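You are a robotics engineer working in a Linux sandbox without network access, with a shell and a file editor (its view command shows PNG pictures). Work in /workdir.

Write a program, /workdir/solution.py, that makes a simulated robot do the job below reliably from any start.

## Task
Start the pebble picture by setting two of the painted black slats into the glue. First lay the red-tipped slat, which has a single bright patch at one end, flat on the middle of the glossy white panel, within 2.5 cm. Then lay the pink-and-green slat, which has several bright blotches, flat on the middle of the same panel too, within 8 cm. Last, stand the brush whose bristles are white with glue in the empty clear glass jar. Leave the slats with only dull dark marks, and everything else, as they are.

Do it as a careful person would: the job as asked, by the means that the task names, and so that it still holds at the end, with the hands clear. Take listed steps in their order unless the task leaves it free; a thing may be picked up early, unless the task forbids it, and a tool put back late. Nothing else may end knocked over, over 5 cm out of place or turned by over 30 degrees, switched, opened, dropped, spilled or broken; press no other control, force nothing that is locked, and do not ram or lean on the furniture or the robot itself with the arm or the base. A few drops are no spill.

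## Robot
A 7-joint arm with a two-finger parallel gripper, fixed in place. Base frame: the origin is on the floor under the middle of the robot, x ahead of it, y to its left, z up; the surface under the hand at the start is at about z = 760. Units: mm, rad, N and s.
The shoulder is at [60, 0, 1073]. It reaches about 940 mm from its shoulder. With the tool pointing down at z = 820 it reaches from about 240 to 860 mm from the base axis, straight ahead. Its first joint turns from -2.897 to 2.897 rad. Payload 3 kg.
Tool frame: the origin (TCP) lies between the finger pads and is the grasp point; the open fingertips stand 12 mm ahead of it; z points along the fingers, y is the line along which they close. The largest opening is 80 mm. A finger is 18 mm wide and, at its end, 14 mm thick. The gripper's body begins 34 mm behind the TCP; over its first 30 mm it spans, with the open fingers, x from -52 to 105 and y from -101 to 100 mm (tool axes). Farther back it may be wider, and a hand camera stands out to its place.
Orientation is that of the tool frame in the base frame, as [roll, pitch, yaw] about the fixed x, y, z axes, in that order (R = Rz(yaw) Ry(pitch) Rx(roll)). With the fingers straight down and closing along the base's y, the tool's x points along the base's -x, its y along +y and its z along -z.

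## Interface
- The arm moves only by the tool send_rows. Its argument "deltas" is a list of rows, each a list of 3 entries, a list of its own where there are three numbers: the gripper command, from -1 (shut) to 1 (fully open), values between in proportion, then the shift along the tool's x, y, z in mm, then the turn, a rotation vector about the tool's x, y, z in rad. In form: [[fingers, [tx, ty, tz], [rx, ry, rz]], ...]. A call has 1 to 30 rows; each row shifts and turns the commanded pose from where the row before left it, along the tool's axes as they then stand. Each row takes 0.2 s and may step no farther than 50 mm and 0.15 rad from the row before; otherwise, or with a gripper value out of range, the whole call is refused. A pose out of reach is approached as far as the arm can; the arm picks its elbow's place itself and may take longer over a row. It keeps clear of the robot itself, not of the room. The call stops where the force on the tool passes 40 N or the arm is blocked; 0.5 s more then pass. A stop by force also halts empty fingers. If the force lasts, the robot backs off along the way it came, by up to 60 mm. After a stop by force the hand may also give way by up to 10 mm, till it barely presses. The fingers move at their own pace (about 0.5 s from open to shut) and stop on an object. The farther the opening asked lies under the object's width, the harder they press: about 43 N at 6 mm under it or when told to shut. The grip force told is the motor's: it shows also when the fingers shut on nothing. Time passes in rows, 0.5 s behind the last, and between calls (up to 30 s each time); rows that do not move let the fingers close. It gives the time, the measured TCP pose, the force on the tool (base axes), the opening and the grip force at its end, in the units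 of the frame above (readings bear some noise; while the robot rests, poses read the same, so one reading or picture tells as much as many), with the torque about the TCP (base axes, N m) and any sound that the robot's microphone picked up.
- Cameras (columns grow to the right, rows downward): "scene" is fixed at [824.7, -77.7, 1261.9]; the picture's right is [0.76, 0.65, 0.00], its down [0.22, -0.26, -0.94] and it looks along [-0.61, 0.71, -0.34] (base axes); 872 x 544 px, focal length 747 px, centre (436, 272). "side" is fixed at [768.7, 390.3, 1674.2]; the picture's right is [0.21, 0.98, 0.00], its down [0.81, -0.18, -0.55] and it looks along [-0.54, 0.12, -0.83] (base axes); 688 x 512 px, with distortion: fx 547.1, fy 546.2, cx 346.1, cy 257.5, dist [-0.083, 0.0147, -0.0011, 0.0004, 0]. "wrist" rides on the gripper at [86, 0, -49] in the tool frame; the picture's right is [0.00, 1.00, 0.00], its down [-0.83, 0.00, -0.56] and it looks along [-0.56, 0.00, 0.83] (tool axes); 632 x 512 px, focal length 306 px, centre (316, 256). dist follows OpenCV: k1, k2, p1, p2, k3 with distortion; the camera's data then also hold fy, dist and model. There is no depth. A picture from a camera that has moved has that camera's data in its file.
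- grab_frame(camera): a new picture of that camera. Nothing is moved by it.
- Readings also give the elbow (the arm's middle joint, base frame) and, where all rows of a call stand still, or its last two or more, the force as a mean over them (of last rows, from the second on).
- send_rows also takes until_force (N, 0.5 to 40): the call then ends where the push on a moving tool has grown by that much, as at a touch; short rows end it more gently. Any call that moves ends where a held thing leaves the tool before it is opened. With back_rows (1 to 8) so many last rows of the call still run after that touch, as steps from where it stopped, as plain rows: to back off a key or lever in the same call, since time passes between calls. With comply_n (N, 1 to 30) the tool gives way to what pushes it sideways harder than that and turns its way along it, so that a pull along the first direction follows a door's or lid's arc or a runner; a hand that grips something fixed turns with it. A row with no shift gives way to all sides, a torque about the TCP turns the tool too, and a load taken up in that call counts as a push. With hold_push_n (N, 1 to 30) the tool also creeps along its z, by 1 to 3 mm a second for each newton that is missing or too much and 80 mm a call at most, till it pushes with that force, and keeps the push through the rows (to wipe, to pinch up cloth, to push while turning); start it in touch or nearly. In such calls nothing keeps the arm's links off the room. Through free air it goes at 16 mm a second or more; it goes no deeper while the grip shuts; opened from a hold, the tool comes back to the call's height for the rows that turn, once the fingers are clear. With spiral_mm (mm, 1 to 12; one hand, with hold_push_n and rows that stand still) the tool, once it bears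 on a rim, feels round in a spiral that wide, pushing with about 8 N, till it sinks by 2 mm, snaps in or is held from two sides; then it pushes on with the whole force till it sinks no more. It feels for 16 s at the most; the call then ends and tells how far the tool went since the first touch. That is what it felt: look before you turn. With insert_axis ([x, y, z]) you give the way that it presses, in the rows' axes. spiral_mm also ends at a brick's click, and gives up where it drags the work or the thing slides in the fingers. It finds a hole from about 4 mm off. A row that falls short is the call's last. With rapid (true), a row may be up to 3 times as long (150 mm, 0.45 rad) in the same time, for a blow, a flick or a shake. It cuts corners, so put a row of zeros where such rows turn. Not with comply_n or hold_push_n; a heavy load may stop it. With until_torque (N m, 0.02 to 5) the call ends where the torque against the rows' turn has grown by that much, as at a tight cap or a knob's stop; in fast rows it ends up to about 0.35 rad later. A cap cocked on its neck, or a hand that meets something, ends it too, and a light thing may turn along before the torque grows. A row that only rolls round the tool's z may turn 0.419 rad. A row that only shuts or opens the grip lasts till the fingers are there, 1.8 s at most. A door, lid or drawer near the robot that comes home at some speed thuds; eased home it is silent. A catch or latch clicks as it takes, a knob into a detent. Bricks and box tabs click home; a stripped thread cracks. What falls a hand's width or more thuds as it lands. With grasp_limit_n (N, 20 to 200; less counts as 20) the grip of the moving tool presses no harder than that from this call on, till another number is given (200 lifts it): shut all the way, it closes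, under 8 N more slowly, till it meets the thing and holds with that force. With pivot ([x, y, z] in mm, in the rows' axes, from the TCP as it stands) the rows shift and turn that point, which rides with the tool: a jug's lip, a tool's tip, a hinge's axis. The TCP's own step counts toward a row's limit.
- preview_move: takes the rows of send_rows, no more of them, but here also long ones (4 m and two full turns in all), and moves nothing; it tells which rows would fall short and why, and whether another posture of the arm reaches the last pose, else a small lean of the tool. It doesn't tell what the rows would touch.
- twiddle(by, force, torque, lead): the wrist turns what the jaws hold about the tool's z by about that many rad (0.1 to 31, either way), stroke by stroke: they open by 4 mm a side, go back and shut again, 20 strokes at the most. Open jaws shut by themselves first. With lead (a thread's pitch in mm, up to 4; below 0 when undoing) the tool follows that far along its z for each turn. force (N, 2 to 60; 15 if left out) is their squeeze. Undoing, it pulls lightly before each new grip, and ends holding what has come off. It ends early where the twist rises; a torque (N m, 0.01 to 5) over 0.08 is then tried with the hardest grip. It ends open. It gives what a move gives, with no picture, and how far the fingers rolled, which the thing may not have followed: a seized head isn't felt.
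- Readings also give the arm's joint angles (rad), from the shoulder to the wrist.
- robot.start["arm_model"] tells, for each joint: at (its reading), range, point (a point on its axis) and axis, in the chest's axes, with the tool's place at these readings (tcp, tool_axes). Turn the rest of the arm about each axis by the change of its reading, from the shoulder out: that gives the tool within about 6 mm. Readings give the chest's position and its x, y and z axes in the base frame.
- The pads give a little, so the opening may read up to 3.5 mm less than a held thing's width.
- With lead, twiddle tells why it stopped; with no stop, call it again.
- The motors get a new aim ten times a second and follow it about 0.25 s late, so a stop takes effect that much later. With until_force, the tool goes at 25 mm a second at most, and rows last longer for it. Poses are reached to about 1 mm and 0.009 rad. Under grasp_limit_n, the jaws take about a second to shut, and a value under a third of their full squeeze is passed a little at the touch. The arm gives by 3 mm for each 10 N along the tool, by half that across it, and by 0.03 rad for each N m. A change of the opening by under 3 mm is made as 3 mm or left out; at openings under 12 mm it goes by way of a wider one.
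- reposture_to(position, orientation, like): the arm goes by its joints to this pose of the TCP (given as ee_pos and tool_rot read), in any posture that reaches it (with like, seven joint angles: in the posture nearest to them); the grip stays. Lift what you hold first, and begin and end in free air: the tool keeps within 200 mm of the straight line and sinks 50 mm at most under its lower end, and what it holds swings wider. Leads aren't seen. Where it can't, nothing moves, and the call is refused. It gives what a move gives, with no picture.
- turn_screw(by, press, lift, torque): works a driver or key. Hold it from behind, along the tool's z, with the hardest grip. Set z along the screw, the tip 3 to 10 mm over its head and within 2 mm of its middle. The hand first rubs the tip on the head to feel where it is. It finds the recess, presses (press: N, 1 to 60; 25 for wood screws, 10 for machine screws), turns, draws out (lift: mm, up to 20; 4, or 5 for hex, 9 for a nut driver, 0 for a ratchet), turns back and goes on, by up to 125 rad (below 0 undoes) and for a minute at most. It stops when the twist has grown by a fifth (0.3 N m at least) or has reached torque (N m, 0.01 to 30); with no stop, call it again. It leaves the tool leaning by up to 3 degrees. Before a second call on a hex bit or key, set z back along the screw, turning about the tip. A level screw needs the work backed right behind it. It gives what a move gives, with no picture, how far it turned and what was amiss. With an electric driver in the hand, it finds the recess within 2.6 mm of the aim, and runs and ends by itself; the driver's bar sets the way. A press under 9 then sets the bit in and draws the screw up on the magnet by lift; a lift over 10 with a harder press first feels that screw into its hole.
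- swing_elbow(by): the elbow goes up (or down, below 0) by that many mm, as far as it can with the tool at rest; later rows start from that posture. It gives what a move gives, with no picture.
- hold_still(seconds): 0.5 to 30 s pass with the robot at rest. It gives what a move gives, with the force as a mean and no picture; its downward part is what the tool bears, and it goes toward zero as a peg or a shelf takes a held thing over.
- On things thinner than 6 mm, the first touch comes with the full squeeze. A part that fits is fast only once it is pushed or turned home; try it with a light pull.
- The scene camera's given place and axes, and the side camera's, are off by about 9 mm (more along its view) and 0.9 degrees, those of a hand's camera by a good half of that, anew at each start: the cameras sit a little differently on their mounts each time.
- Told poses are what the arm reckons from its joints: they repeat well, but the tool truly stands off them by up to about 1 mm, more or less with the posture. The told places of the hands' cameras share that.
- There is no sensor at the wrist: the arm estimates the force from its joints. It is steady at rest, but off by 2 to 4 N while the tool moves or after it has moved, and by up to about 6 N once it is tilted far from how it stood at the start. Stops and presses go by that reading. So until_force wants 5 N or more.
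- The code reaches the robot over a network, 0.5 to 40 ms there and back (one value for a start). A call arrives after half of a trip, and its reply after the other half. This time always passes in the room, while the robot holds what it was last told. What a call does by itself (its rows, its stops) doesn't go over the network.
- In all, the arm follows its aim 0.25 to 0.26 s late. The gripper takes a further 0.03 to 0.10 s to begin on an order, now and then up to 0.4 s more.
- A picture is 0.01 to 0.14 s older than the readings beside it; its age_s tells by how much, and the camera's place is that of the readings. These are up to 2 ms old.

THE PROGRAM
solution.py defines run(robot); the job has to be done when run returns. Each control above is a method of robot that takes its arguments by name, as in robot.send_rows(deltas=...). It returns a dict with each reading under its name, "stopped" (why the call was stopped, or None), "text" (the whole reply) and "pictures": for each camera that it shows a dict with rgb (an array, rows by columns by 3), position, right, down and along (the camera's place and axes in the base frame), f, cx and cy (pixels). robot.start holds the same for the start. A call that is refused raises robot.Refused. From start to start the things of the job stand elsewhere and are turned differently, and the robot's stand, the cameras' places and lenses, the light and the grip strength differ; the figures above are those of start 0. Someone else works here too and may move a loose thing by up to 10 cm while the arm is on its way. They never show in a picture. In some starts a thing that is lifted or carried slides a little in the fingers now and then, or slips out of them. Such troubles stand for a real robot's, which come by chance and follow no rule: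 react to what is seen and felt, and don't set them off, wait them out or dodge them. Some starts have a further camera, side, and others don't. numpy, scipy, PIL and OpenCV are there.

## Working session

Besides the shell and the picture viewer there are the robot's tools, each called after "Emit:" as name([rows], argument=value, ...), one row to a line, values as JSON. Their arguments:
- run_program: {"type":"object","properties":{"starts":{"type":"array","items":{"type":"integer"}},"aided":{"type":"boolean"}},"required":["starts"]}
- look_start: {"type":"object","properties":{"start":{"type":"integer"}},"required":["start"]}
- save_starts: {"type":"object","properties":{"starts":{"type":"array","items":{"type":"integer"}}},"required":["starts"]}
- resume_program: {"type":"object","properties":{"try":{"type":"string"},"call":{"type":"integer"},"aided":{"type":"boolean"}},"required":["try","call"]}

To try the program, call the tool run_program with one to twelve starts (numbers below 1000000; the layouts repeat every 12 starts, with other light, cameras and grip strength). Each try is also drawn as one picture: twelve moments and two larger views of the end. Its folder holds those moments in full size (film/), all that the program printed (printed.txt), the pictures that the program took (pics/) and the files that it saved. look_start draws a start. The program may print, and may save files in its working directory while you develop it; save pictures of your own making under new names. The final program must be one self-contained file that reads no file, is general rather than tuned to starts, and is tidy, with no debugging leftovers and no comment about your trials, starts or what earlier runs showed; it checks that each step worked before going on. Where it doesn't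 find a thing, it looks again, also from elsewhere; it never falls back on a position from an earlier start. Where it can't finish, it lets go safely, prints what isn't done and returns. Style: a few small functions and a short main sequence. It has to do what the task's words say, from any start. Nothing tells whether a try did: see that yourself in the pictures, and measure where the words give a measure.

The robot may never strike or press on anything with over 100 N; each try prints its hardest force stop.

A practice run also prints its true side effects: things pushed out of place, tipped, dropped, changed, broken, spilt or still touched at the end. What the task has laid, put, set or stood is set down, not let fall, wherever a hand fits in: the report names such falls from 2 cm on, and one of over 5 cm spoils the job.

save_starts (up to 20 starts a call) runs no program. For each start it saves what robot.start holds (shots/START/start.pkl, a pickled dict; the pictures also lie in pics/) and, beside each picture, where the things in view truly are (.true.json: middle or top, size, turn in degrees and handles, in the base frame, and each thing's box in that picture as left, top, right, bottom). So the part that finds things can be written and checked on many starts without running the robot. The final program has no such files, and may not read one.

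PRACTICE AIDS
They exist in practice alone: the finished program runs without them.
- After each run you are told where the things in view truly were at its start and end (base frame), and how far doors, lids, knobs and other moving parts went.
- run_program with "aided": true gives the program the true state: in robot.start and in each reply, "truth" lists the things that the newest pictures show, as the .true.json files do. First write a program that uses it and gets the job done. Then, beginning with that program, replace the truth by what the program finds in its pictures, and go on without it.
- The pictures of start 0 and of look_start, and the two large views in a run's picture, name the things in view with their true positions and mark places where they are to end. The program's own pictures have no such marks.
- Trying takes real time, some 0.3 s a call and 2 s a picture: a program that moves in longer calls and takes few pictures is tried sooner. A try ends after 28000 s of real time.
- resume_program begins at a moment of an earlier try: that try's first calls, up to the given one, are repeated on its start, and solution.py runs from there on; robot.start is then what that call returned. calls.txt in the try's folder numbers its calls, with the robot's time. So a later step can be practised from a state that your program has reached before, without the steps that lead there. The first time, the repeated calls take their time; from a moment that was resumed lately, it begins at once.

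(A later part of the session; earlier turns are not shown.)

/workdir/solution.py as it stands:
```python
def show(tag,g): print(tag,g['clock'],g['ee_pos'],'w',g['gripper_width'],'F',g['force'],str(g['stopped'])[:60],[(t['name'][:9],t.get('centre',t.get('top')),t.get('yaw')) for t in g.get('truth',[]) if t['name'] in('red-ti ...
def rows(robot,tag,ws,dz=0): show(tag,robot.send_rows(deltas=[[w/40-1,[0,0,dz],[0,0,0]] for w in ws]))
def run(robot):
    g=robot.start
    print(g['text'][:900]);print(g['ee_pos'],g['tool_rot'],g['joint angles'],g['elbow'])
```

```bash
cd /workdir && md5sum dev/sol.py && cat dev/sol.py | sed -n 1,460p
```

```text
e458580018f784490569f1aff5ca93fa  dev/sol.py
"""Lay two painted slats in the glue, then stand the glue brush in the jar.

Frames are 4x4 matrices in the base frame, in mm. A thing's frame lies on its support, with x along
its length. The hand's frame lies at the TCP, with x to the camera's side and z to the wrist.
"""
from functools import partial
from itertools import product

import cv2
import numpy as np
from scipy import ndimage, optimize
from scipy.spatial.transform import Rotation

# The things: names, length and width, and heights over the floor.
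RED, PINK, BRUSH = "red-tipped slat", "pink-and-green slat", "glue brush"
PANEL, JAR, BOARD = "glued panel", "glass jar", "brown board"
SIZE = {RED: (110, 22), PINK: (110, 22), BRUSH: (165, 17), PANEL: (190, 148), JAR: (76, 76), BOARD: (200, 170)}
LOOSE, BASES = {RED, PINK, BRUSH, JAR}, {PANEL, BOARD}
TOLERANCE = {RED: 20, PINK: 75}
TABLE, PANEL_TOP, JAR_FLOOR, JAR_RIM = 760.0, 768.0, 767.0, 855.0
HOVER, HIGH = 890.0, 1000.0
TIP_GAP, BRUSH_LEAN = 2.0, np.radians(22)
TABLE_COLOUR = np.array([160.0, 190.0, 197.0])

# The robot: its reach, and the shape of its hand in the hand's frame.
SHOULDER, MAX_STRETCH, MAX_BEARING = np.array([60.0, 0.0, 1073.0]), 714.0, 1.7
TOOL_AXES = np.diag([1.0, -1.0, -1.0])
LENS = np.array([86.0, 0.0, 49.0])
OPEN_PADS = np.array([(1.1, -44.7, -1.7), (1.1, 44.7, -1.7)])
FINGER = np.array([(x, y, z) for x in (-13, 13)
                   for y, z in ((-2, -14), (17, -14), (-2, 10), (32, 25), (32, 40), (2, 40))])
HAND_BALLS = np.array([(0, y, z, r) for y in range(-84, 85, 28) for z, r in ((52, 19), (85, 27))]
                      + [(-40, y, z, 15) for y in (-12, 12) for z in (65, 85)]
                      + [(94, 0, 75, 24), (55, 0, 95, 12), (0, 0, 145, 52), (0, 0, 210, 55)], float)


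class Setback(Exception):
    """A step did not work and has to be begun again."""


class Slip(Setback):
    """The held thing has left the fingers."""


class Failure(Exception):
    """The job cannot be finished."""


# ---------------------------------------------------------------- geometry

def combinations(*values):
    return np.array(list(product(*values)), float).T


def frame(x, y, z, heading=0.0, pitch=0.0):
    """Frames whose x axis points along the heading, raised by the pitch."""
    x, y, z, heading, pitch = np.broadcast_arrays(x, y, z, heading, pitch)
    ch, sh, cp, sp, o = np.cos(heading), np.sin(heading), np.cos(pitch), np.sin(pitch), 0.0 * x
    rows = [[ch * cp, -sh, -ch * sp, x], [sh * cp, ch, -sh * sp, y], [sp, o, cp, z], [o, o, o, o + 1]]
    return np.moveaxis(np.array(rows, float), (0, 1), (-2, -1))


def at_height(pose, z):
    pose = pose.copy()
    pose[..., 2, 3] = z
    return pose


def raised(pose, by):
    return at_height(pose, pose[..., 2, 3] + by)


def heading_of(pose):
    return np.arctan2(-pose[..., 0, 1], pose[..., 1, 1])


def apart(a, b):
    return np.linalg.norm(a[..., :2, 3] - b[..., :2, 3], axis=-1)


def carried(pose, points):
    """Points given in the pose's frame, in the base frame."""
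    return np.asarray(points) @ np.swapaxes(pose[..., :3, :3], -1, -2) + pose[..., None, :3, 3]


def outline(name):
    """Points along both long sides of a thing, in its own frame."""
    return combinations(np.linspace(-0.5, 0.5, 13) * SIZE[name][0], np.array([-0.5, 0.5]) * SIZE[name][1], [0]).T


def outside(points, pose, size):
    """Signed distance, seen from above, of points from a rectangle."""
    over = np.abs((points[..., :2] - pose[:2, 3]) @ pose[:2, :2]) - np.array(size) / 2
    return np.linalg.norm(np.maximum(over, 0), axis=-1) + np.minimum(over.max(-1), 0)


def to_polar(pose):
    """Bearing, radius, height, wrist turn (unwrapped over the last joint's range) and pitch."""
    x, y, z = np.moveaxis(pose[..., :3, 3] - SHOULDER * [1, 1, 0], -1, 0)
    bearing = np.arctan2(y, x)
    turn = (heading_of(pose) - bearing - np.pi / 4) % (2 * np.pi) + np.pi / 4
    return np.stack([bearing, np.hypot(x, y), z, turn, np.arcsin(pose[..., 2, 0])], -1)


def from_polar(bearing, radius, z, turn, pitch):
    x, y = SHOULDER[0] + radius * np.cos(bearing), SHOULDER[1] + radius * np.sin(bearing)
    return frame(x, y, z, bearing + turn, pitch)


def wrist_of(hand):
    """Where the wrist joint stands when the arm reaches for the hand's pose."""
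    axis = hand[..., :3, 2]
    back = hand[..., :3, 3] + 207 * axis
    inward = SHOULDER - back
    inward = inward - axis * np.sum(inward * axis, -1, keepdims=True)
    return back + 88 * inward / np.linalg.norm(inward, axis=-1, keepdims=True)


def stretch(hand):
    return np.linalg.norm(wrist_of(hand) - SHOULDER, axis=-1)


def drawn_in(polar, limit=MAX_STRETCH - 15):
    """Poses from polar coordinates, nearer to the shoulder where they would be out of reach."""
    bearing, radius, *rest = np.transpose(polar)
    for _ in range(5):
        radius = radius - np.maximum(stretch(from_polar(bearing, radius, *rest)) - limit, 0)
    return from_polar(bearing, radius, *rest)


def route(start, end, step=35.0, lag=1):
    """Poses from start to end, round the shoulder. With a lag over one the turn runs ahead of the shift."""
    a, b = to_polar(start), to_polar(end)
    d = b - a
    length = np.linalg.norm([d[0] * max(a[1], b[1]), d[1], d[2]])
    count = int(max(length / step, np.hypot(d[0] + d[3], d[4]) / 0.11)) + 1
    shares = np.linspace(0, 1, count + 1)[1:, None] ** [lag, lag, 1, 1, 1]
    return drawn_in(a + shares * d, max(MAX_STRETCH - 15, stretch(start), stretch(end)) + 1)


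# ---------------------------------------------------------------- the arm

class Arm:
    """Moves the hand by poses, and notices stops and lost loads."""

    def __init__(self, robot):
        self.robot, self.reading, self.opening = robot, robot.start, 80.0
        self.load = self.taken_at = None

    @property
    def pose(self):
        pose = np.eye(4)
        pose[:3, :3] = Rotation.from_euler("xyz", self.reading["tool_rot"]).as_matrix() @ TOOL_AXES
        pose[:3, 3] = self.reading["ee_pos"]
        return pose

    def fingers(self, opening):
        """Open at once, or close in small steps so that nothing is flicked away; tell the width."""
        steps = [*np.arange(self.opening - 4, opening, -4), *[opening] * 3]
        self.opening, self.load = opening, None
        self.reading = self.robot.send_rows(deltas=[[step / 40 - 1, [0, 0, 0], [0, 0, 0]] for step in steps])
        return self.reading["gripper_width"]

    def follow(self, poses, **options):
        """Send the hand through the poses; tell whether it was stopped on the way."""
        rows, last = [], self.pose
        for pose in poses:
            step = np.linalg.inv(last) @ pose
            shift, turn = TOOL_AXES @ step[:3, 3], TOOL_AXES @ Rotation.from_matrix(step[:3, :3]).as_rotvec()
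            parts = int(max(np.linalg.norm(shift) / 49, np.linalg.norm(turn) / 0.145)) + 1
            rows += [[self.opening / 40 - 1, list(shift / parts), list(turn / parts)]] * parts
            last = pose
        for first in range(0, len(rows), 30):
            self.reading = self.robot.send_rows(deltas=rows[first:first + 30], **options)
            if self.load and (self.reading["gripper_width"] < 4 or "left the tool" in str(self.reading["stopped"])):
                self.fingers(20)
                raise Slip("it slipped out of the fingers")
            if self.reading["stopped"]:
                return True
        return False

    def move(self, goal, within=6.0, gently=False, lag=1):
        """Move through free air and end within so many mm of the goal."""
        for _ in range(3):
            way = route(self.pose, goal, 10 if gently else 35, lag)
            if self.follow(way, **({"until_force": 10} if gently else {})):
                raise Setback("the hand was stopped on its way")
            error = np.linalg.inv(self.pose) @ goal
            miss = np.linalg.norm(error[:3, 3]) + 60 * Rotation.from_matrix(error[:3, :3]).magnitude()
            if miss < within:
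                return
        if miss > within + 6:
            raise Setback("a pose was out of reach")

    def rise(self, z):
        if self.pose[2, 3] < min(z, HOVER) - 4:
            self.move(at_height(self.pose, min(z, HOVER)), within=10)
        if self.pose[2, 3] < z - 10:
            self.move(drawn_in(to_polar(at_height(self.pose, z))), within=25)

    def reposture(self, goal):
        """Go by the joints to a pose, in the arm's easiest posture; tell whether there was a way."""
        bearing, _, _, turn, _ = to_polar(goal)
        angles = Rotation.from_matrix(goal[:3, :3] @ TOOL_AXES).as_euler("xyz")
        try:
            self.reading = self.robot.reposture_to(position=list(goal[:3, 3]), orientation=list(angles),
                                                   like=[bearing, 0.3, 0, 1.7, 0, 1.2, np.pi - turn])
        except self.robot.Refused:
            return False
        if self.reading["stopped"]:
            raise Setback("the hand was stopped on its way")
        return True

    def swing(self, goal):
        """Take the open hand high over the table to a pose."""
        self.rise(HIGH)
        if self.opening < 80:
            self.fingers(80)
        if not self.reposture(goal):
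            self.move(goal, within=15)

    def leave_mast(self):
        """If the forearm lies behind the mast on the robot's stand, take it out sideways and over the top."""
        bearing = to_polar(self.pose)[0]
        front, out, behind = from_polar(np.array([1.3, bearing, 2.8]), 560, 1130, np.pi, 0)
        if bearing > MAX_BEARING and not self.reposture(front):
            self.follow([*route(self.pose, out), *route(out, behind)])
            for pose in (behind, *from_polar(np.array([2.8, 1.3]), 350, 1750, np.pi, -1.3), front):
                self.reposture(pose)

    def touch(self, goal, beyond):
        """Feel slowly down to the goal or so far beyond it; tell whether something was met."""
        return self.follow(route(self.pose, raised(goal, -beyond), 2.5), until_force=6)


# ---------------------------------------------------------------- pictures

def ramp(value, none, full):
    return np.clip((value - none) / (full - none), 0, 1).astype(np.float32)


def balanced(rgb):
    """The picture with its colours scaled so that the table top has a standard blue."""
    rgb = cv2.GaussianBlur(rgb.astype(np.float32), (0, 0), 0.7)
    pixels = cv2.blur(rgb, (5, 5))[:340:4, ::4].reshape(-1, 3) + 1
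    pixels = pixels[pixels[:, 1] > 0.55 * np.percentile(pixels[:, 1], 90)]
    blueness = (pixels[:, 1] + pixels[:, 2]) / pixels[:, 0]
    table = np.median(pixels[blueness > 0.93 * np.percentile(blueness, 93)], 0) - 0.99
    return rgb * (TABLE_COLOUR / table).astype(np.float32)


def materials(rgb):
    """For each pixel, from 0 to 1, how much it looks like each material."""
    r, g, b = np.moveaxis(rgb + 1, -1, 0)
    warmth = cv2.blur((r + g) / (2 * b) - 1, (3, 3))
    brown = ramp((g - b) / (r + 15), 0.06, 0.22) * ramp(r - g, 5, 25)
    return dict(board=brown * ramp(g / r, 0.75, 0.65),
                paint=ramp(g, 115, 60) * (1 - brown),
                bright=ramp(r - g, 68, 92) * ramp(g / r, 0.5, 0.4) * (1 - brown),
                wood=ramp(b / r, 0.86, 0.72) * ramp(g / r, 0.72, 0.8) * ramp(r, 80, 110),
                white=ramp(r, 168, 190) * ramp(b / r, 0.82, 0.9) * ramp(b / r, 1.17, 1.1),
                glue=ramp(warmth, 0.004, 0.024) * ramp(warmth, 0.07, 0.05) * ramp(g, 135, 160),
                table=ramp(b / r, 1.1, 1.15) * ramp(b / r, 1.45, 1.35) * ramp(g, 85, 110))


class View:
    """A picture of the hand camera, with the means to look at a level plane through it."""

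    def __init__(self, picture, arm, correction):
        self.rgb, self.hand, self.told = balanced(picture["rgb"]), arm.pose, np.eye(4)
        self.told[:3] = np.transpose([picture[key] for key in ("right", "down", "along", "position")])
        self.f, self.centre = picture["f"], np.array([picture["cx"], picture["cy"]]) - 0.5
        self.camera = self.told @ correction
        self.open_sight = np.ones(self.rgb.shape[:2], np.float32)
        for side in (-1, 1):
            corners = carried(self.hand, (FINGER + (0, arm.reading["gripper_width"] / 2, 0)) * (1, side, 1))
            cv2.fillConvexPoly(self.open_sight, cv2.convexHull(np.int32(self.pixels(corners))), 0)

    def pixels(self, points):
        local = (points - self.camera[:3, 3]) @ self.camera[:3, :3]
        return self.f * local[..., :2] / np.maximum(local[..., 2:], 1) + self.centre

    def ray(self, pixel):
        """The way that a pixel looks, in the camera's axes."""
        return np.r_[(pixel - self.centre) / self.f, 1]

    def flat(self, pose, half_length, half_width, step):
        """The plane of a pose as seen from straight above: its materials, its shading and what is in sight."""
        x, y = np.meshgrid(np.arange(-half_length, half_length + 0.01, step),
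                           np.arange(-half_width, half_width + 0.01, step))
        pixels = np.float32(self.pixels(carried(pose, np.stack([x, y, 0 * x], -1))))
        blur = 0.4 * step * self.f / (self.camera[2, 3] - pose[2, 3])
        rgb = cv2.remap(cv2.GaussianBlur(self.rgb, (0, 0), blur), pixels, None, cv2.INTER_LINEAR)
        seen = cv2.remap(self.open_sight, pixels, None, cv2.INTER_LINEAR) > 0.99
        grey = rgb.mean(-1) + 1
        layers = dict(materials(rgb), line=ramp(grey / ndimage.grey_closing(grey, int(12 / step) | 1), 0.93, 0.7),
                      relief=np.clip((grey / cv2.GaussianBlur(grey, (0, 0), 4 / step) - 1) / 0.035, -1, 1))
        return dict({name: layer * seen for name, layer in layers.items()}, seen=seen, grey=grey, x=x, y=y)


def find_pads(views):
    """The open finger pads, which stay dark in all pictures: their places and rays in the camera's axes."""
    dark = np.uint8(np.max([view.rgb.mean(-1) for view in views], 0) < 95)
    _, _, stats, middles = cv2.connectedComponentsWithStats(cv2.morphologyEx(dark, cv2.MORPH_OPEN, np.ones((7, 7))))
    middles = middles[np.abs(stats[:, cv2.CC_STAT_AREA] - 3900) < 1600]
    view, pads = views[-1], []
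    for place in carried(view.hand, OPEN_PADS):
        pads += [((place - view.told[:3, 3]) @ view.told[:3, :3], view.ray(middle))
                 for middle in middles if np.linalg.norm(middle - view.pixels(place)) < 60]
    return pads


def calibrate(pads, sightings):
    """The correction of the camera's told mount that best fits the pads and repeated sightings of resting things."""
    stays, told, rays, heights = (np.array(column) for column in zip(*sightings)) if sightings else [None] * 4

    def correction(values):
        matrix = frame(*values[:3])
        matrix[:3, :3] = Rotation.from_rotvec(values[3:] / 600).as_matrix()
        return matrix

    def misfits(values):
        mount = correction(values)
        errors = [values / 6] + [1.5 * np.cross(place - mount[:3, 3], mount[:3, :3] @ ray) for place, ray in pads]
        if sightings:
            cameras, together = told @ mount, stays[:, None] == stays
            ways = np.einsum("nij,nj->ni", cameras[:, :3, :3], rays)
            spots = cameras[:, :2, 3] + ways[:, :2] * ((heights - cameras[:, 2, 3]) / ways[:, 2])[:, None]
            errors.append(np.ravel(spots - together @ spots / together.sum(1, keepdims=True)) / 1.5)
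        return np.concatenate(errors)

    return correction(optimize.least_squares(misfits, np.zeros(6), loss="soft_l1").x)


# ---------------------------------------------------------------- finding things

def zone(distance, low, high):
    """Weights that sum to one where a distance lies between two bounds."""
    weights = ramp(distance, low - 1, low + 1) * ramp(distance, high + 1, high - 1)
    return weights / weights.sum()


def box(x, y, left, right, half_width):
    return np.maximum(np.maximum(left - x, x - right), np.abs(y) - half_width)


def slat_pattern(x, y):
    edge = box(x, y, -55, 55, 11)
    ends = np.where((np.abs(y) < 10) & (np.abs(x) > 45), edge, 99)
    return {"paint": 0.75 * (zone(edge, -99, -1) - zone(edge, 1, 6)) + 0.25 * (zone(ends, -9, -1) - zone(ends, 1, 7))}


def brush_pattern(x, y):
    handle, head = box(x, y, -82, 33, 7.5 + 2.5 * ramp(x, 0, 15)), box(x, y, 34, 81, 11)
    on_edge = box(x, y, -82, 33, 4.2)
    return {"wood": (0.3 * zone(handle, -99, -1) + 0.5 * zone(on_edge, -99, -1)
                     - 0.8 * zone(handle, 1.5, 9) - 0.5 * zone(head, -99, 0)),
            "white": 0.1 * zone(head, -99, -2),
            "relief": 0.1 * (zone(head, -4, -1) - zone(np.where(x > 38, head, 99), 1.5, 4))}


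def panel_pattern(x, y):
    edge = box(x, y, -94, 94, 73.5)
    return {"glue": zone(edge, -15, 0) - zone(edge, 0, 15)}


def board_pattern(x, y):
    edge = box(x, y, -100, 100, 85)
    return {"board": zone(edge, -15, 0) - zone(edge, 0, 15)}


def jar_pattern(x, y):
    radius = np.hypot(x, y)
    return {"line": zone(radius, 34.5, 37.5) - 0.5 * zone(radius, 40, 45) - 0.3 * zone(radius, -9, 31)}


def is_slat(view, pose, one_patch):
    """Bright paint, either gathered at one end or spread along the slat."""
    face, in_sight = view.flat(pose, 52, 8, 1.0), view.flat(pose, 61, 14, 2.0)["seen"].mean() > 0.98
    at_one_end = abs(np.sum(face["bright"] * face["x"])) > 22 * face["bright"].sum()
    return in_sight and face["bright"].mean() > 0.05 and at_one_end == one_patch


def is_glue_brush(view, pose):
    """White bristles behind a glinting ferrule, on a handle that is not the board's edge."""
    def mean(layer, x, y, half_length, half_width):
        return np.abs(view.flat(pose @ frame(x, y, 0), half_length, half_width, 1.0)[layer]).mean()

    return (mean("seen", 0, 0, 88, 11) > 0.98 and mean("seen", -97, 0, 8, 7) > 0.9
            and mean("relief", 45, 0, 7, 7) > min(mean("relief", -97, 0, 8, 7), 0.6)
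            and mean("wood", 69, 0, 10, 3) < 0.1 and mean("white", 69, 0, 10, 3) > 0.1
            and abs(mean("board", -25, 15, 54, 4) - mean("board", -25, -15, 54, 4)) < 0.6)


def is_glued_panel(view, pose):
    """Streaky, and lighter than the table round it."""
    face, around = view.flat(pose, 84, 64, 2.0), view.flat(pose, 170, 150, 4.0)
    if view.flat(pose, 101, 77, 4.0)["seen"].mean() < 0.9 or not (around["table"] > 0.8).any():
        return False
    light, table = np.percentile(face["grey"], 75), np.percentile(around["grey"][around["table"] > 0.8], 75)
    return light > 185 and light / table + 0.3 * np.abs(face["relief"]).mean() > 1.07


def is_board(view, pose):
    return view.flat(pose, 106, 91, 4.0)["seen"].mean() > 0.85


def is_glass_jar(view, pose):
    """A thin dark rim wherever no brush or finger hides it, with the table showing through the middle."""
    top = view.flat(pose, 46, 46, 1.0)
    radius, sector = np.hypot(top["x"], top["y"]), np.int32(np.arctan2(top["y"], top["x"]) * 18 / np.pi + 18)
    rim, hidden = (ndimage.maximum(layer * (np.abs(radius - 36) < 3), sector, range(36)) > 0.35
                   for layer in (top["line"], top["wood"] + ~top["seen"]))
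    through = (top["table"] + top["white"] + top["wood"] + top["board"])[radius < 30].mean()
    steep = apart(pose, view.camera) < 0.8 * (view.camera[2, 3] - JAR_RIM)
    return steep and rim.mean() > 0.6 and (rim | hidden).mean() > 0.85 and through > 0.4


# Each thing's pattern, its test, the height where it shows, the search's step and turns, and the least score.
LOOKS = {RED: (slat_pattern, partial(is_slat, one_patch=True), PANEL_TOP + 4, 3.0, range(0, 180, 9), 0.76),
         PINK: (slat_pattern, partial(is_slat, one_patch=False), PANEL_TOP + 4, 3.0, range(0, 180, 9), 0.76),
         BRUSH: (brush_pattern, is_glue_brush, TABLE + 6, 3.0, range(0, 360, 8), 0.6),
         PANEL: (panel_pattern, is_glued_panel, PANEL_TOP, 5.0, range(0, 180, 8), 0.55),
         BOARD: (board_pattern, is_board, PANEL_TOP - 2, 5.0, range(0, 180, 8), 0.65),
         JAR: (jar_pattern, is_glass_jar, JAR_RIM - 1, 2.0, [0], 0.28)}


def matches(view, name, centre, reach, step, turns, least):
    """Poses within reach of a centre where a thing's pattern fits, the best first."""
    pattern, _, height = LOOKS[name][:3]
    half, reach = step * np.ceil((np.hypot(*SIZE[name]) / 2 + 16) / step), step * np.ceil(reach / step)
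    layers = view.flat(frame(*centre, height), reach + half, reach + half, step)
    x, y = np.meshgrid(*[np.arange(-half, half + 0.01, step, dtype=np.float32)] * 2)
    scores = []
    for turn in turns:
        weights = pattern(x * np.cos(turn) + y * np.sin(turn), y * np.cos(turn) - x * np.sin(turn))
        scores.append(sum(cv2.matchTemplate(layers[key], weights[key], cv2.TM_CCORR) for key in weights))
    score, best = np.max(scores, 0), np.argmax(scores, 0)
    peaks = np.argwhere((score > least) & (score == ndimage.maximum_filter(score, int(30 / step) | 1)))
    return [frame(*(centre + (i * step - reach, j * step - reach)), height, turns[best[j, i]])
            for j, i in sorted(peaks, key=lambda peak: -score[tuple(peak)])]


def detect(view, name, last, anywhere):
    """The pose of a thing, at the height where it shows, or None. At its last place a weaker fit will do."""
    _, test, _, step, turns, least = LOOKS[name]
    centre, reach = (view.camera, 440) if anywhere else (last, 140)
    for rough in matches(view, name, centre[:2, 3], reach, step, np.radians(turns), 0.7 * least)[:8]:
        near = heading_of(rough) + np.radians(range(-6, 7) if len(turns) > 1 else turns)
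        enough = least if anywhere or name in BASES or apart(rough, last) > 8 else 0.8 * least
        for pose in matches(view, name, rough[:2, 3], 2 * step, step / 3, near, enough)[:1]:
            if test(view, pose):
                return pose
    return None


def lookout(bearing, radius, z, turn):
    """The hand's pose that holds the camera over a spot, looking down."""
    camera = from_polar(np.clip(bearing, -MAX_BEARING, MAX_BEARING), np.clip(radius, 430, 720), z, turn, 0.45)
    return drawn_in(to_polar(camera @ frame(*-LENS)), 680)
```

```bash
cd /workdir && cat dev/sol.py | sed -n 460,900p; cat dev/ed.py; cat dev/hook.py
```

```text
    return drawn_in(to_polar(camera @ frame(*-LENS)), 680)


class Eye:
    """Keeps where the things were last seen, and learns how the hand camera truly sits."""

    def __init__(self, arm):
        self.arm, self.correction = arm, np.eye(4)
        self.things, self.stays, self.sightings, self.failed_grasps = {}, {}, [], []
        self.views = [View(arm.reading["pictures"]["wrist"], arm, self.correction)]
        self.first_bearing = to_polar(arm.pose)[0]
        self.pads = []

    def look(self, names=LOOSE | BASES, anywhere=()):
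        """Take a picture and tell which things it shows; they are sought near their last places, or anywhere."""
        view = View(self.arm.robot.grab_frame(camera="wrist")["pictures"]["wrist"], self.arm, self.correction)
        self.views.append(view)
        if len(self.pads) != 2 and self.arm.opening == 80:
            self.pads = find_pads(self.views[:4])
            self.correction = calibrate(self.pads, self.sightings)
            view.camera = view.told @ self.correction
        seen = set()
        for name in sorted(names & {BOARD, *anywhere, *self.things} - {self.arm.load}):
            pose = detect(view, name, self.things.get(name), name in anywhere or name not in self.things)
            if pose is not None:
                self.note(name, pose, view)
                seen.add(name)
        self.correction = calibrate(self.pads, self.sightings)
        return seen

    def note(self, name, pose, view):
        if name not in self.stays or name not in self.things or apart(pose, self.things[name]) > 15:
            self.stays[name] = len(self.sightings)
        self.sightings.append((self.stays[name], view.told, view.ray(view.pixels(pose[:3, 3])), pose[2, 3]))
        self.things[name] = at_height(pose, TABLE if name in (BRUSH, JAR) else PANEL_TOP)

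    def survey(self, names):
        """Look along the table, outward from what is known, until the named things have shown."""
        missing = set(names)
        for radius, z, turn in ((620, 1200, 1.5 * np.pi), (700, 1150, 0.5 * np.pi), (480, 1170, 0.5 * np.pi)):
            bearings = [b for b in np.linspace(-MAX_BEARING, MAX_BEARING, 15) if abs(b - self.first_bearing) < 1.4]
            while bearings:
                known = [to_polar(pose)[0] for pose in self.things.values()] or [self.first_bearing]
                bearing = min(bearings, key=lambda b: abs(b - np.mean(known)))
                bearings.remove(bearing)
                self.arm.swing(lookout(bearing, radius, z, turn))
                missing -= self.look(anywhere=missing)
                if not missing:
                    return
        raise Failure("cannot find the " + " and the ".join(sorted(missing)))

    def look_at(self, name):
        """Look down on a thing's last place, each time from another side, and yield what shows."""
        bearing, radius = to_polar(self.things[name])[:2]
        side = np.sign(to_polar(self.arm.pose)[3] - np.pi) or 1
        for back, z, sign in ((0, 1130, side), (110, 1170, side), (-70, 1100, -side)):
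            self.arm.swing(lookout(bearing, radius - back, z, np.pi + sign * np.pi / 2))
            yield self.look()

    def find(self, *names):
        """Get a fresh sight of each of the named things."""
        missing = set(names)
        for name in names:
            for seen in self.look_at(name) if name in missing & set(self.things) else ():
                missing -= seen
                if name in seen:
                    break
        if missing:
            self.survey(missing)

    def is_bare_table(self, poses):
        """For poses of the brush, whether one of the pictures shows only table on and round the place."""
        centre, bare = poses[:, :2, 3].mean(0), False
        ground = carried(poses, combinations(range(-100, 101, 10), range(-30, 31, 10), [0]).T)
        columns, rows = np.moveaxis((ground[..., :2] - centre + 600) / 5, -1, 0)
        for view in self.views[-12:]:
            table = view.flat(frame(*centre, TABLE), 600, 600, 5.0)["table"]
            bare = bare | (ndimage.map_coordinates(table, [rows, columns], order=1) > 0.5)
        return bare.all(-1)


# ---------------------------------------------------------------- planning

def jar_gap(hands, jar):
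    """Least distance of the hand and the forearm from the jar."""
    wrist = wrist_of(hands)[..., None, :]
    forearm = wrist + (SHOULDER + [0, 0, 150] - wrist) * [[0], [0.1], [0.2], [0.3]]
    balls = np.concatenate([carried(hands, HAND_BALLS[:, :3]), forearm], -2)
    beside = np.linalg.norm(balls[..., :2] - jar[:2, 3], axis=-1) - SIZE[JAR][0] / 2
    gap = np.hypot(np.maximum(beside, 0), np.maximum(balls[..., 2] - JAR_RIM, 0))
    return (gap - np.r_[HAND_BALLS[:, 3], [65] * 4]).min(-1)


def pose_cost(hands, eye):
    """How awkward poses of the hand are; infinite when out of reach or against the jar."""
    reach = np.maximum(stretch(hands), stretch(at_height(hands, np.maximum(hands[..., 2, 3], HOVER))))
    twist = np.abs(np.degrees(to_polar(hands)[..., 3]) - 225)
    gap = jar_gap(hands, eye.things[JAR])
    cost = (np.maximum(reach - 680, 0) ** 2 / 250 + np.maximum(420 - reach, 0) / 30
            + np.maximum(twist - 135, 0) / 8 + np.maximum(35 - gap, 0) / 4)
    return np.where((reach < MAX_STRETCH) & (reach > 330) & (twist < 158) & (gap > 10), cost, np.inf)


def clearance(points, eye, names):
    """Least distance, over the last but one axis, of points from those named things that are known."""
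    return np.min([outside(points, pose, SIZE[name]).min(-1) for name, pose in eye.things.items() if name in names], 0)


def edges_of(eye, name):
    return carried(eye.things[name], outline(name))


def lies_high(eye, name):
    """Whether a thing lies on the panel or on the board, or bridges the gap between them."""
    bridges = all(base in eye.things and clearance(edges_of(eye, name), eye, {base}) < -2 for base in BASES)
    return bridges or clearance(eye.things[name][None, :3, 3], eye, BASES) < 0


def grasps(eye, name, offsets, pitches, skews):
    """Ways to take a flat thing: the hand's pose in the thing's frame and in the base frame, the opening,
    whether the fingers may feel down to what lies under them, and a cost. A skew grasp turns the thing into line."""
    thing, (length, width) = eye.things[name], SIZE[name]
    offset, side, pitch, skew = combinations(offsets, (0, np.pi), np.radians(pitches), np.radians(skews))
    height = 12 * np.cos(pitch) + 9 * np.abs(np.sin(pitch)) + TIP_GAP
    holds, hands = frame(offset, 0, height, side, pitch), thing @ frame(offset, 0, height, side + skew, pitch)
    snug = width / np.cos(skew) + 18 * np.abs(np.tan(skew))
    tips = carried(hands, [combinations((-10, 0, 10), np.linspace(-1, 1, 7) * (w / 2 + 14), [-8]).T for w in snug])
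    room, ledge, glue = (clearance(tips, eye, names) for names in (LOOSE - {name}, BASES, {PANEL}))
    if lies_high(eye, name):
        feel, unsure, in_the_way = (ledge < -4) & (glue > 4), False, LOOSE - {name}
    else:
        feel, unsure, in_the_way = ledge > 4, ledge <= 4, LOOSE - {name} | BASES
        room = np.where(feel, np.minimum(room, ledge), room)
    knocks = (skew != 0) & (clearance(carried(hands @ np.linalg.inv(holds), outline(name)), eye, in_the_way) < 4)
    hidden = length / 2 - offset * np.cos(side) + 12 > 102 + 135 * pitch
    cost = (pose_cost(hands, eye) + np.maximum(14 - room, 0) ** 2 / 12 + 25 * unsure + 30 * knocks + 6 * hidden
            + 12 * np.abs(skew) + 4 * np.maximum(-pitch, 0) + 9 * np.maximum(pitch - 0.53, 0))
    for failed in eye.failed_grasps:
        cost += 10 * (apart(hands, failed) < 12)
    return dict(hold=holds, hand=hands, opening=np.minimum(snug + np.clip(room, 3, 16), 80), feel=feel, cost=cost)


def best_transfer(eye, options, goals, goal_costs):
    """The cheapest pair of a grasp and a goal, or None."""
    best = dict(cost=np.inf)
    for i in np.argsort(options["cost"]):
        grasp = {key: values[i] for key, values in options.items()}
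        if grasp["cost"] + goal_costs.min() >= best["cost"]:
            break
        ends = goals @ grasp["hold"]
        turning = np.abs(to_polar(ends)[:, 3] - to_polar(grasp["hand"])[3])
        totals = grasp["cost"] + goal_costs + pose_cost(ends, eye) + 0.4 * turning
        if totals.min() < best["cost"]:
            best = dict(grasp, cost=totals.min(), goal=goals[np.argmin(totals)])
    return best if "goal" in best else None


def flat_transfer(eye, name, goals, goal_costs):
    """The best way to take a thing near its middle and lay it flat at one of the goals."""
    options = grasps(eye, name, range(-40, 41 if name != BRUSH else 21, 10),
                     (-15, 0, 10, 20, 30, 36), (0, -20, 20, -40, 40, -55, 55))
    options["cost"] += (options["hold"][:, 0, 3] / 30) ** 2 + 3 * np.abs(options["hold"][:, 2, 0])
    return best_transfer(eye, options, goals, goal_costs)


def slat_plan(eye, name):
    """The first slat goes to the panel's middle, the second beside it with room for a finger.
    They cross the panel's edge end first, since a slat that falls along an edge rolls over."""
    panel = eye.things[PANEL]
    if name == RED:
        back, turn = combinations((0, 6, 12), np.radians(range(0, 360, 10)))
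        bearing, radius = to_polar(panel)[:2]
        goals = from_polar(bearing, radius - back, PANEL_TOP, heading_of(panel) + turn - bearing, 0)
        crossed = np.argmax(np.abs(np.linalg.inv(panel) @ eye.things[RED])[:2, 3] / SIZE[PANEL])
        costs = back / 2 + 4 * np.abs(np.sin(turn - crossed * np.pi / 2))
    else:
        along, across, turn = combinations(range(-30, 31, 10), (-46, 46), (0, np.pi))
        goals = eye.things[RED] @ frame(along, across, 0, turn)
        costs = np.where(apart(goals, panel) < TOLERANCE[PINK] - 5, apart(goals, panel) / 10, np.inf)
    edges = carried(goals, outline(name))
    overhang = np.maximum(outside(edges, panel, SIZE[PANEL]).max(-1) + 5, 0)
    crowding = np.maximum(22 - clearance(edges, eye, LOOSE - {name}), 0)
    return flat_transfer(eye, name, goals, costs + overhang / 2 + crowding + apart(goals, eye.things[name]) / 30)


def push_plan(eye, name):
    """Where shut, leaning fingertips begin and end a lengthwise push that brings a slat's end into the open."""
    way, side, length = combinations((-1, 1), (-np.pi / 2, np.pi / 2), range(30, 151, 10))
    slat, tips = at_height(eye.things[name], TABLE), frame(0, 0, 0, side, 0.45) @ frame(9, 0, 12)
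    starts, ends = slat @ frame(-80 * way, 0, 0) @ tips, slat @ frame((length - 69) * way, 0, 0) @ tips
    grip = carried(slat @ frame((length + 40) * way, 0, 0), combinations((-12, 12), (-28, 0, 28), [0]).T)
    crowding = np.maximum(10 - clearance(grip, eye, LOOSE - {name} | BASES), 0)
    too_far = np.maximum(to_polar(ends)[:, 1] - 760, 0)
    costs = pose_cost(starts, eye) + pose_cost(ends, eye) + length / 30 + crowding + too_far / 10
    if np.isinf(costs.min()):
        raise Setback("it cannot be reached")
    return starts[np.argmin(costs)], ends[np.argmin(costs)]


def jar_plan(eye):
    """Take the brush by the end of its handle and lean it in the jar, its bristles on the floor."""
    options = grasps(eye, BRUSH, (-62, -54, -46), (15, 22, 30), (0,))
    holds = options["hold"]
    options["cost"] += np.where(holds[:, 0, 0] > 0, np.abs(holds[:, 0, 3] + 58) / 8 + 3 - 6 * holds[:, 2, 0], np.inf)
    tips = frame(*eye.things[JAR][:2, 3], JAR_FLOOR, np.radians(range(0, 360, 10))) @ frame(16, 0, 0)
    goals = tips @ frame(0, 0, 0, 0, BRUSH_LEAN - np.pi / 2) @ frame(-SIZE[BRUSH][0] / 2, 0, -4.5)
    return best_transfer(eye, options, goals, np.zeros(len(goals)))


def parking_plan(eye):
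    """Lay the brush on bare table, where its handle is easy to take."""
    brush = eye.things[BRUSH]
    goals = from_polar(*combinations(to_polar(brush)[0] + np.arange(-0.6, 0.61, 0.06), range(520, 761, 30),
                                     [TABLE], (-0.9, -0.6, -0.3, 0), [0]))
    costs = apart(goals, brush) / 60 + pose_cost(goals @ frame(-54, 0, 16, 0, 0.5), eye)
    free = eye.is_bare_table(goals) & (clearance(carried(goals, outline(BRUSH)), eye, LOOSE - {BRUSH} | BASES) > 30)
    return flat_transfer(eye, BRUSH, goals[free], costs[free]) if free.any() else None


# ---------------------------------------------------------------- the job

def hover_over(arm, eye, name, make_plan):
    """Bring the hand over a thing and look again; return the plan, fitted to where it is now."""
    for _ in range(3):
        plan, before = make_plan(), eye.things[name]
        if plan is None:
            raise Setback("it cannot be reached")
        arm.swing(drawn_in(to_polar(at_height(plan["hand"], HIGH))))
        seen = eye.look(LOOSE)
        arm.move(at_height(plan["hand"], HOVER))
        if name not in seen | eye.look(LOOSE):
            eye.failed_grasps.append(plan["hand"])
            raise Setback("it is no longer where it was")
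        now = eye.things[name]
        if name != BRUSH and now[:2, 0] @ before[:2, 0] < 0:
            now = now @ frame(0, 0, 0, np.pi)
        if apart(before, now) < 8 and now[:2, 0] @ before[:2, 0] > 0.995:
            return dict(plan, hand=now @ np.linalg.inv(before) @ plan["hand"])
    raise Setback("it does not lie still")


def pick(arm, eye, name, make_plan):
    """Feel down to the thing's support, keeping out of the glue, and grip it. Returns the plan."""
    plan = hover_over(arm, eye, name, make_plan)
    hand = plan["hand"] if plan["feel"] else at_height(plan["hand"], PANEL_TOP + plan["hold"][2, 3])
    eye.failed_grasps.append(hand)
    eye.stays.pop(name, None)
    arm.opening = plan["opening"]
    arm.move(raised(hand, 20), within=1.5, gently=True)
    if arm.touch(hand, 14 if plan["feel"] else 0):
        arm.follow([raised(arm.pose, 1.0 if name == BRUSH else 2.2)])
    if not 5 < arm.fingers(0) < SIZE[name][1] + 6:
        raise Setback("the fingers missed it")
    eye.failed_grasps.pop()
    arm.load, arm.taken_at = name, arm.pose
    return plan


def set_down(arm, end):
    """Lower the held thing until it bears on its support, ease the pressure, let go and lift the hand off."""
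    arm.move(raised(end, 14), within=2.5)
    if not arm.touch(end, 14):
        raise Setback("nothing was felt under it")
    arm.follow([raised(arm.pose, 1.2)])
    arm.fingers(arm.reading["gripper_width"] + 10)
    arm.rise(HOVER)


def transfer(arm, eye, name, make_plan):
    """Pick a thing up, carry it as low as the jar allows and lay it flat at the plan's goal."""
    plan = pick(arm, eye, name, make_plan)
    end, jar = plan["goal"] @ plan["hold"], eye.things[JAR]
    for z in np.linspace(PANEL_TOP + 30 + plan["hold"][2, 3], HOVER + 10, 4):
        way = route(at_height(arm.pose, z), at_height(end, z), lag=2)
        if jar_gap(way, jar).min() > 25 and apart(way, jar).min() > 150:
            break
    arm.rise(z)
    arm.move(at_height(end, z), lag=2)
    set_down(arm, end)
    eye.things[name] = plan["goal"]


def push_clear(arm, eye, name):
    """Slide a slat out of a gap in which the fingers cannot get beside it."""
    start, end = push_plan(eye, name)
    eye.failed_grasps.clear()
    eye.stays.pop(name, None)
    arm.swing(drawn_in(to_polar(at_height(start, HIGH))))
    arm.fingers(0)
    arm.move(at_height(start, HOVER))
    arm.move(raised(start, 20), within=1.5, gently=True)
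    arm.touch(start, 5)
    arm.follow([raised(arm.pose, 2.2)])
    arm.follow(np.linspace(0, 1, 13)[1:, None, None] * (end - start) * [[1], [1], [0], [0]] + arm.pose, until_force=12)
    arm.rise(HOVER)
    eye.find(name)


def lay_slat(arm, eye, name):
    """Lay a slat on the panel, after pushing it into the open if the fingers keep missing it."""
    misses = [outside(hand[:3, 3], eye.things[name], SIZE[name]) < 5 for hand in eye.failed_grasps]
    if sum(misses) >= 2 and not lies_high(eye, name):
        push_clear(arm, eye, name)
    transfer(arm, eye, name, lambda: slat_plan(eye, name))


def lower_into_jar(arm, eye, plan):
    """Look at the jar once more, tip the held brush into it and let go when the bristles bear."""
    planned, heading = eye.things[JAR], heading_of(plan["goal"])
    arm.rise(HOVER + 30)
    sides = frame(*planned[:2, 3], HIGH + 10, heading) @ frame(-22, np.array([-70, 70]), 0, 0, np.radians(15))
    for side in sorted(sides, key=lambda side: apart(side, arm.pose)):
        arm.move(drawn_in(to_polar(side)), within=15)
        if JAR in eye.look({JAR}):
            break
    else:
        raise Setback("the jar is no longer where it was")
    end = frame(*(eye.things[JAR] - planned)[:3, 3]) @ plan["goal"] @ plan["hold"]
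    arm.move(raised(frame(-12 * np.cos(heading), -12 * np.sin(heading), 0) @ end, JAR_RIM + 22 - JAR_FLOOR), within=3)
    arm.move(raised(end, 15), gently=True)
    if not arm.touch(end, 14):
        raise Setback("nothing was felt under it")
    arm.fingers(45)
    del eye.things[BRUSH]
    arm.move(arm.pose @ frame(0, 0, 60))


def stand_brush(arm, eye):
    """Stand the brush in the jar, by way of bare table if its handle is awkward to take where it lies."""
    eye.find(JAR, BRUSH)
    direct = jar_plan(eye)
    if (direct is None or direct["cost"] > 12) and parking_plan(eye):
        transfer(arm, eye, BRUSH, lambda: parking_plan(eye))
        eye.find(BRUSH)
    lower_into_jar(arm, eye, pick(arm, eye, BRUSH, lambda: jar_plan(eye)))


def brush_stands(eye):
    """Whether the handle shows inside the jar's rim."""
    eye.find(JAR)
    top = eye.views[-1].flat(at_height(eye.things[JAR], JAR_RIM), 30, 30, 1.0)
    return top["wood"][np.hypot(top["x"], top["y"]) < 30].sum() > 100


def slat_lies(eye, name):
    """Whether a slat lies near enough to the panel's middle and wholly on it, the second clear of the first."""
    eye.find(PANEL, name)
    panel = eye.things[PANEL]
    gap = min(clearance(edges_of(eye, RED), eye, {PINK}), clearance(edges_of(eye, PINK), eye, {RED}))
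    return (apart(eye.things[name], panel) < TOLERANCE[name] and (name == RED or gap > -1.5)
            and outside(edges_of(eye, name), panel, SIZE[PANEL]).max() < 8)


def is_done(eye, name):
    return brush_stands(eye) if name == BRUSH else slat_lies(eye, name)


def recover(arm):
    """Put back what is held, or failing that set it down where it is, and take the hand up."""
    for back in (True, False):
        try:
            if arm.load and back:
                arm.rise(arm.pose[2, 3] + 110)
                arm.move(at_height(arm.taken_at, arm.pose[2, 3]), within=40)
                set_down(arm, arm.taken_at)
            elif arm.load:
                arm.touch(at_height(arm.pose, TABLE), 0)
            if arm.opening < 20:
                arm.fingers(arm.reading["gripper_width"] + 12)
            return arm.rise(HIGH)
        except Setback:
            pass


def complete(arm, eye, name):
    """Work at one step until it is seen to be done; tell whether it is."""
    trusted = True
    for _ in range(12):
        try:
            if is_done(eye, name) and (trusted or name == BRUSH):
                return True
            if name == BRUSH:
                stand_brush(arm, eye)
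            else:
                lay_slat(arm, eye, name)
            trusted = True
        except Setback as setback:
            print(f"Setback with the {name}: {setback}.")
            if isinstance(setback, Slip):
                eye.things[name], trusted = frame(*arm.pose[:2, 3], PANEL_TOP), False
            recover(arm)
    return False


def run(robot):
    """Do the three steps in their order, then go through them once more to see that each still holds."""
    arm = Arm(robot)
    eye = Eye(arm)
    try:
        arm.leave_mast()
        eye.survey((RED, PINK, BRUSH, PANEL, JAR))
        for name in (RED, PINK, BRUSH) * 2:
            if not complete(arm, eye, name):
                raise Failure(f"the {name} is not in its place")
        print("Both slats lie in the glue and the brush stands in the jar.")
    except (Failure, Setback, robot.Refused) as reason:
        print(f"The job is not done: {reason}.")
        recover(arm)
def sub(*pairs):
    s=open('/workdir/dev/sol.py').read()
    for a,b in zip(pairs[::2],pairs[1::2]):
        assert s.count(a)==1,(s.count(a),a)
        s=s.replace(a,b)
    open('/workdir/dev/sol.py','w').write(s)
    open('/workdir/solution.py','w').write(s+open('/workdir/dev/hook.py').read())
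    compile(s,'sol','exec')


import pickle as _pickle, builtins as _b, time as _time
_NAMES={'red-tipped slat':RED,'pink-and-green slat':PINK,'glued panel':PANEL,'glue brush':BRUSH,'rinsing jar':JAR}
_run=run;_F=open('trace.txt','w');_T={};_S={}
def _log(*a): _b.print(*a,file=_F,flush=True)
def print(*a): _log('##',*a);_b.print(*a)
def _truth(g,spy):
    for t in g.get('truth',[]):
        n=_NAMES.get(t['name'])
        if n is None or (n==PANEL and 'top' not in t): continue
        c=t.get('centre',t.get('top'))
        if n in _T and np.abs(np.subtract(_T[n].get('centre',_T[n].get('top')),c)).max()>2: _log('   TRUTH',n[:5],c,t['yaw'],t.get('tilt'))
        _T[n]=t
class _Spy:
    def __init__(s,r): s.r=r;s.start=r.start;s.n=0;s.Refused=r.Refused;_truth(r.start,s)
    def __getattr__(s,k):
        def call(**a):
            try: g=getattr(s.r,k)(**a)
            except s.r.Refused as e: _log('REFUSED',k,str(e)[:150]);raise
            s.n+=1;_truth(g,s);_S['g']=g
            if 'ee_pos' in g: _log(s.n,k[:4],len(a.get('deltas',[])),g['clock'],np.round(g['ee_pos'],1).tolist(),'w',g['gripper_width'],'F',np.round(g['force']).astype(int).tolist(),'q',np.round(g['joint angles'],1).tolist(),(g['stopped'] or '')[:60],g.get('sound',''),'SHORT' if 'out of reach' in g['text'] else '',g['text'][:400] if 'passed its limit' in str(g['stopped']) else '')
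            return g
        return call
_look=Eye.look
def _look2(s,*a,**k):
    seen=_look(s,*a,**k);g=_S['g'];o=''
    for n in sorted(seen):
        o+=' '+n[:7].replace(' ','')
        if n in _T:
            t=_T[n];c=t.get('centre',t.get('top'));y=np.radians(t['yaw'])+(0 if n==BRUSH else np.pi/2);d=(s.things[n][:2,3]-c[:2])@frame(0,0,0,y)[:2,:2]
            o+='(%.0f,%.0f)'%tuple(d)
        else: o+='[%.0f,%.0f]'%tuple(s.things[n][:2,3])
    _log(s.arm.robot.n,'look',len(s.views)-2,o,'pads',len(s.pads),np.round(s.correction[:3,3],1).tolist())
    _pickle.dump(dict(pictures=g['pictures'],reading={k:v for k,v in s.arm.reading.items() if k in('ee_pos','tool_rot','gripper_width')},known=dict(_T),things=dict(s.things),seen=seen,load=s.arm.load,correction=s.views[-1].camera,),open('views.pkl','ab'))
    return seen
Eye.look=_look2
_pick=pick
def pick(arm,eye,name,make_plan):
    def mp():
        p=make_plan()
        if p: _log('PLAN',name[:7],'cost %.1f'%p['cost'],'hand',(to_polar(p['hand'])*[57.3,1,1,57.3,57.3]).round().tolist(),'off',p['hold'][0,3],'skew %.0f'%np.degrees(np.arcsin(np.sin(heading_of(p['hand'])-heading_of(eye.things[name])))),'open %.0f'%p['opening'],'feel',p['feel'],'end',(to_polar(p['goal']@p['hold'])*[57.3,1,1,57.3,57.3]).round().tolist())
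        return p
    return _pick(arm,eye,name,mp)
def run(robot):
    t=_time.process_time()
    try: _run(_Spy(robot))
    except Exception:
        import traceback;print(traceback.format_exc()[-700:])
    _log('cpu',round(_time.process_time()-t,1))
```

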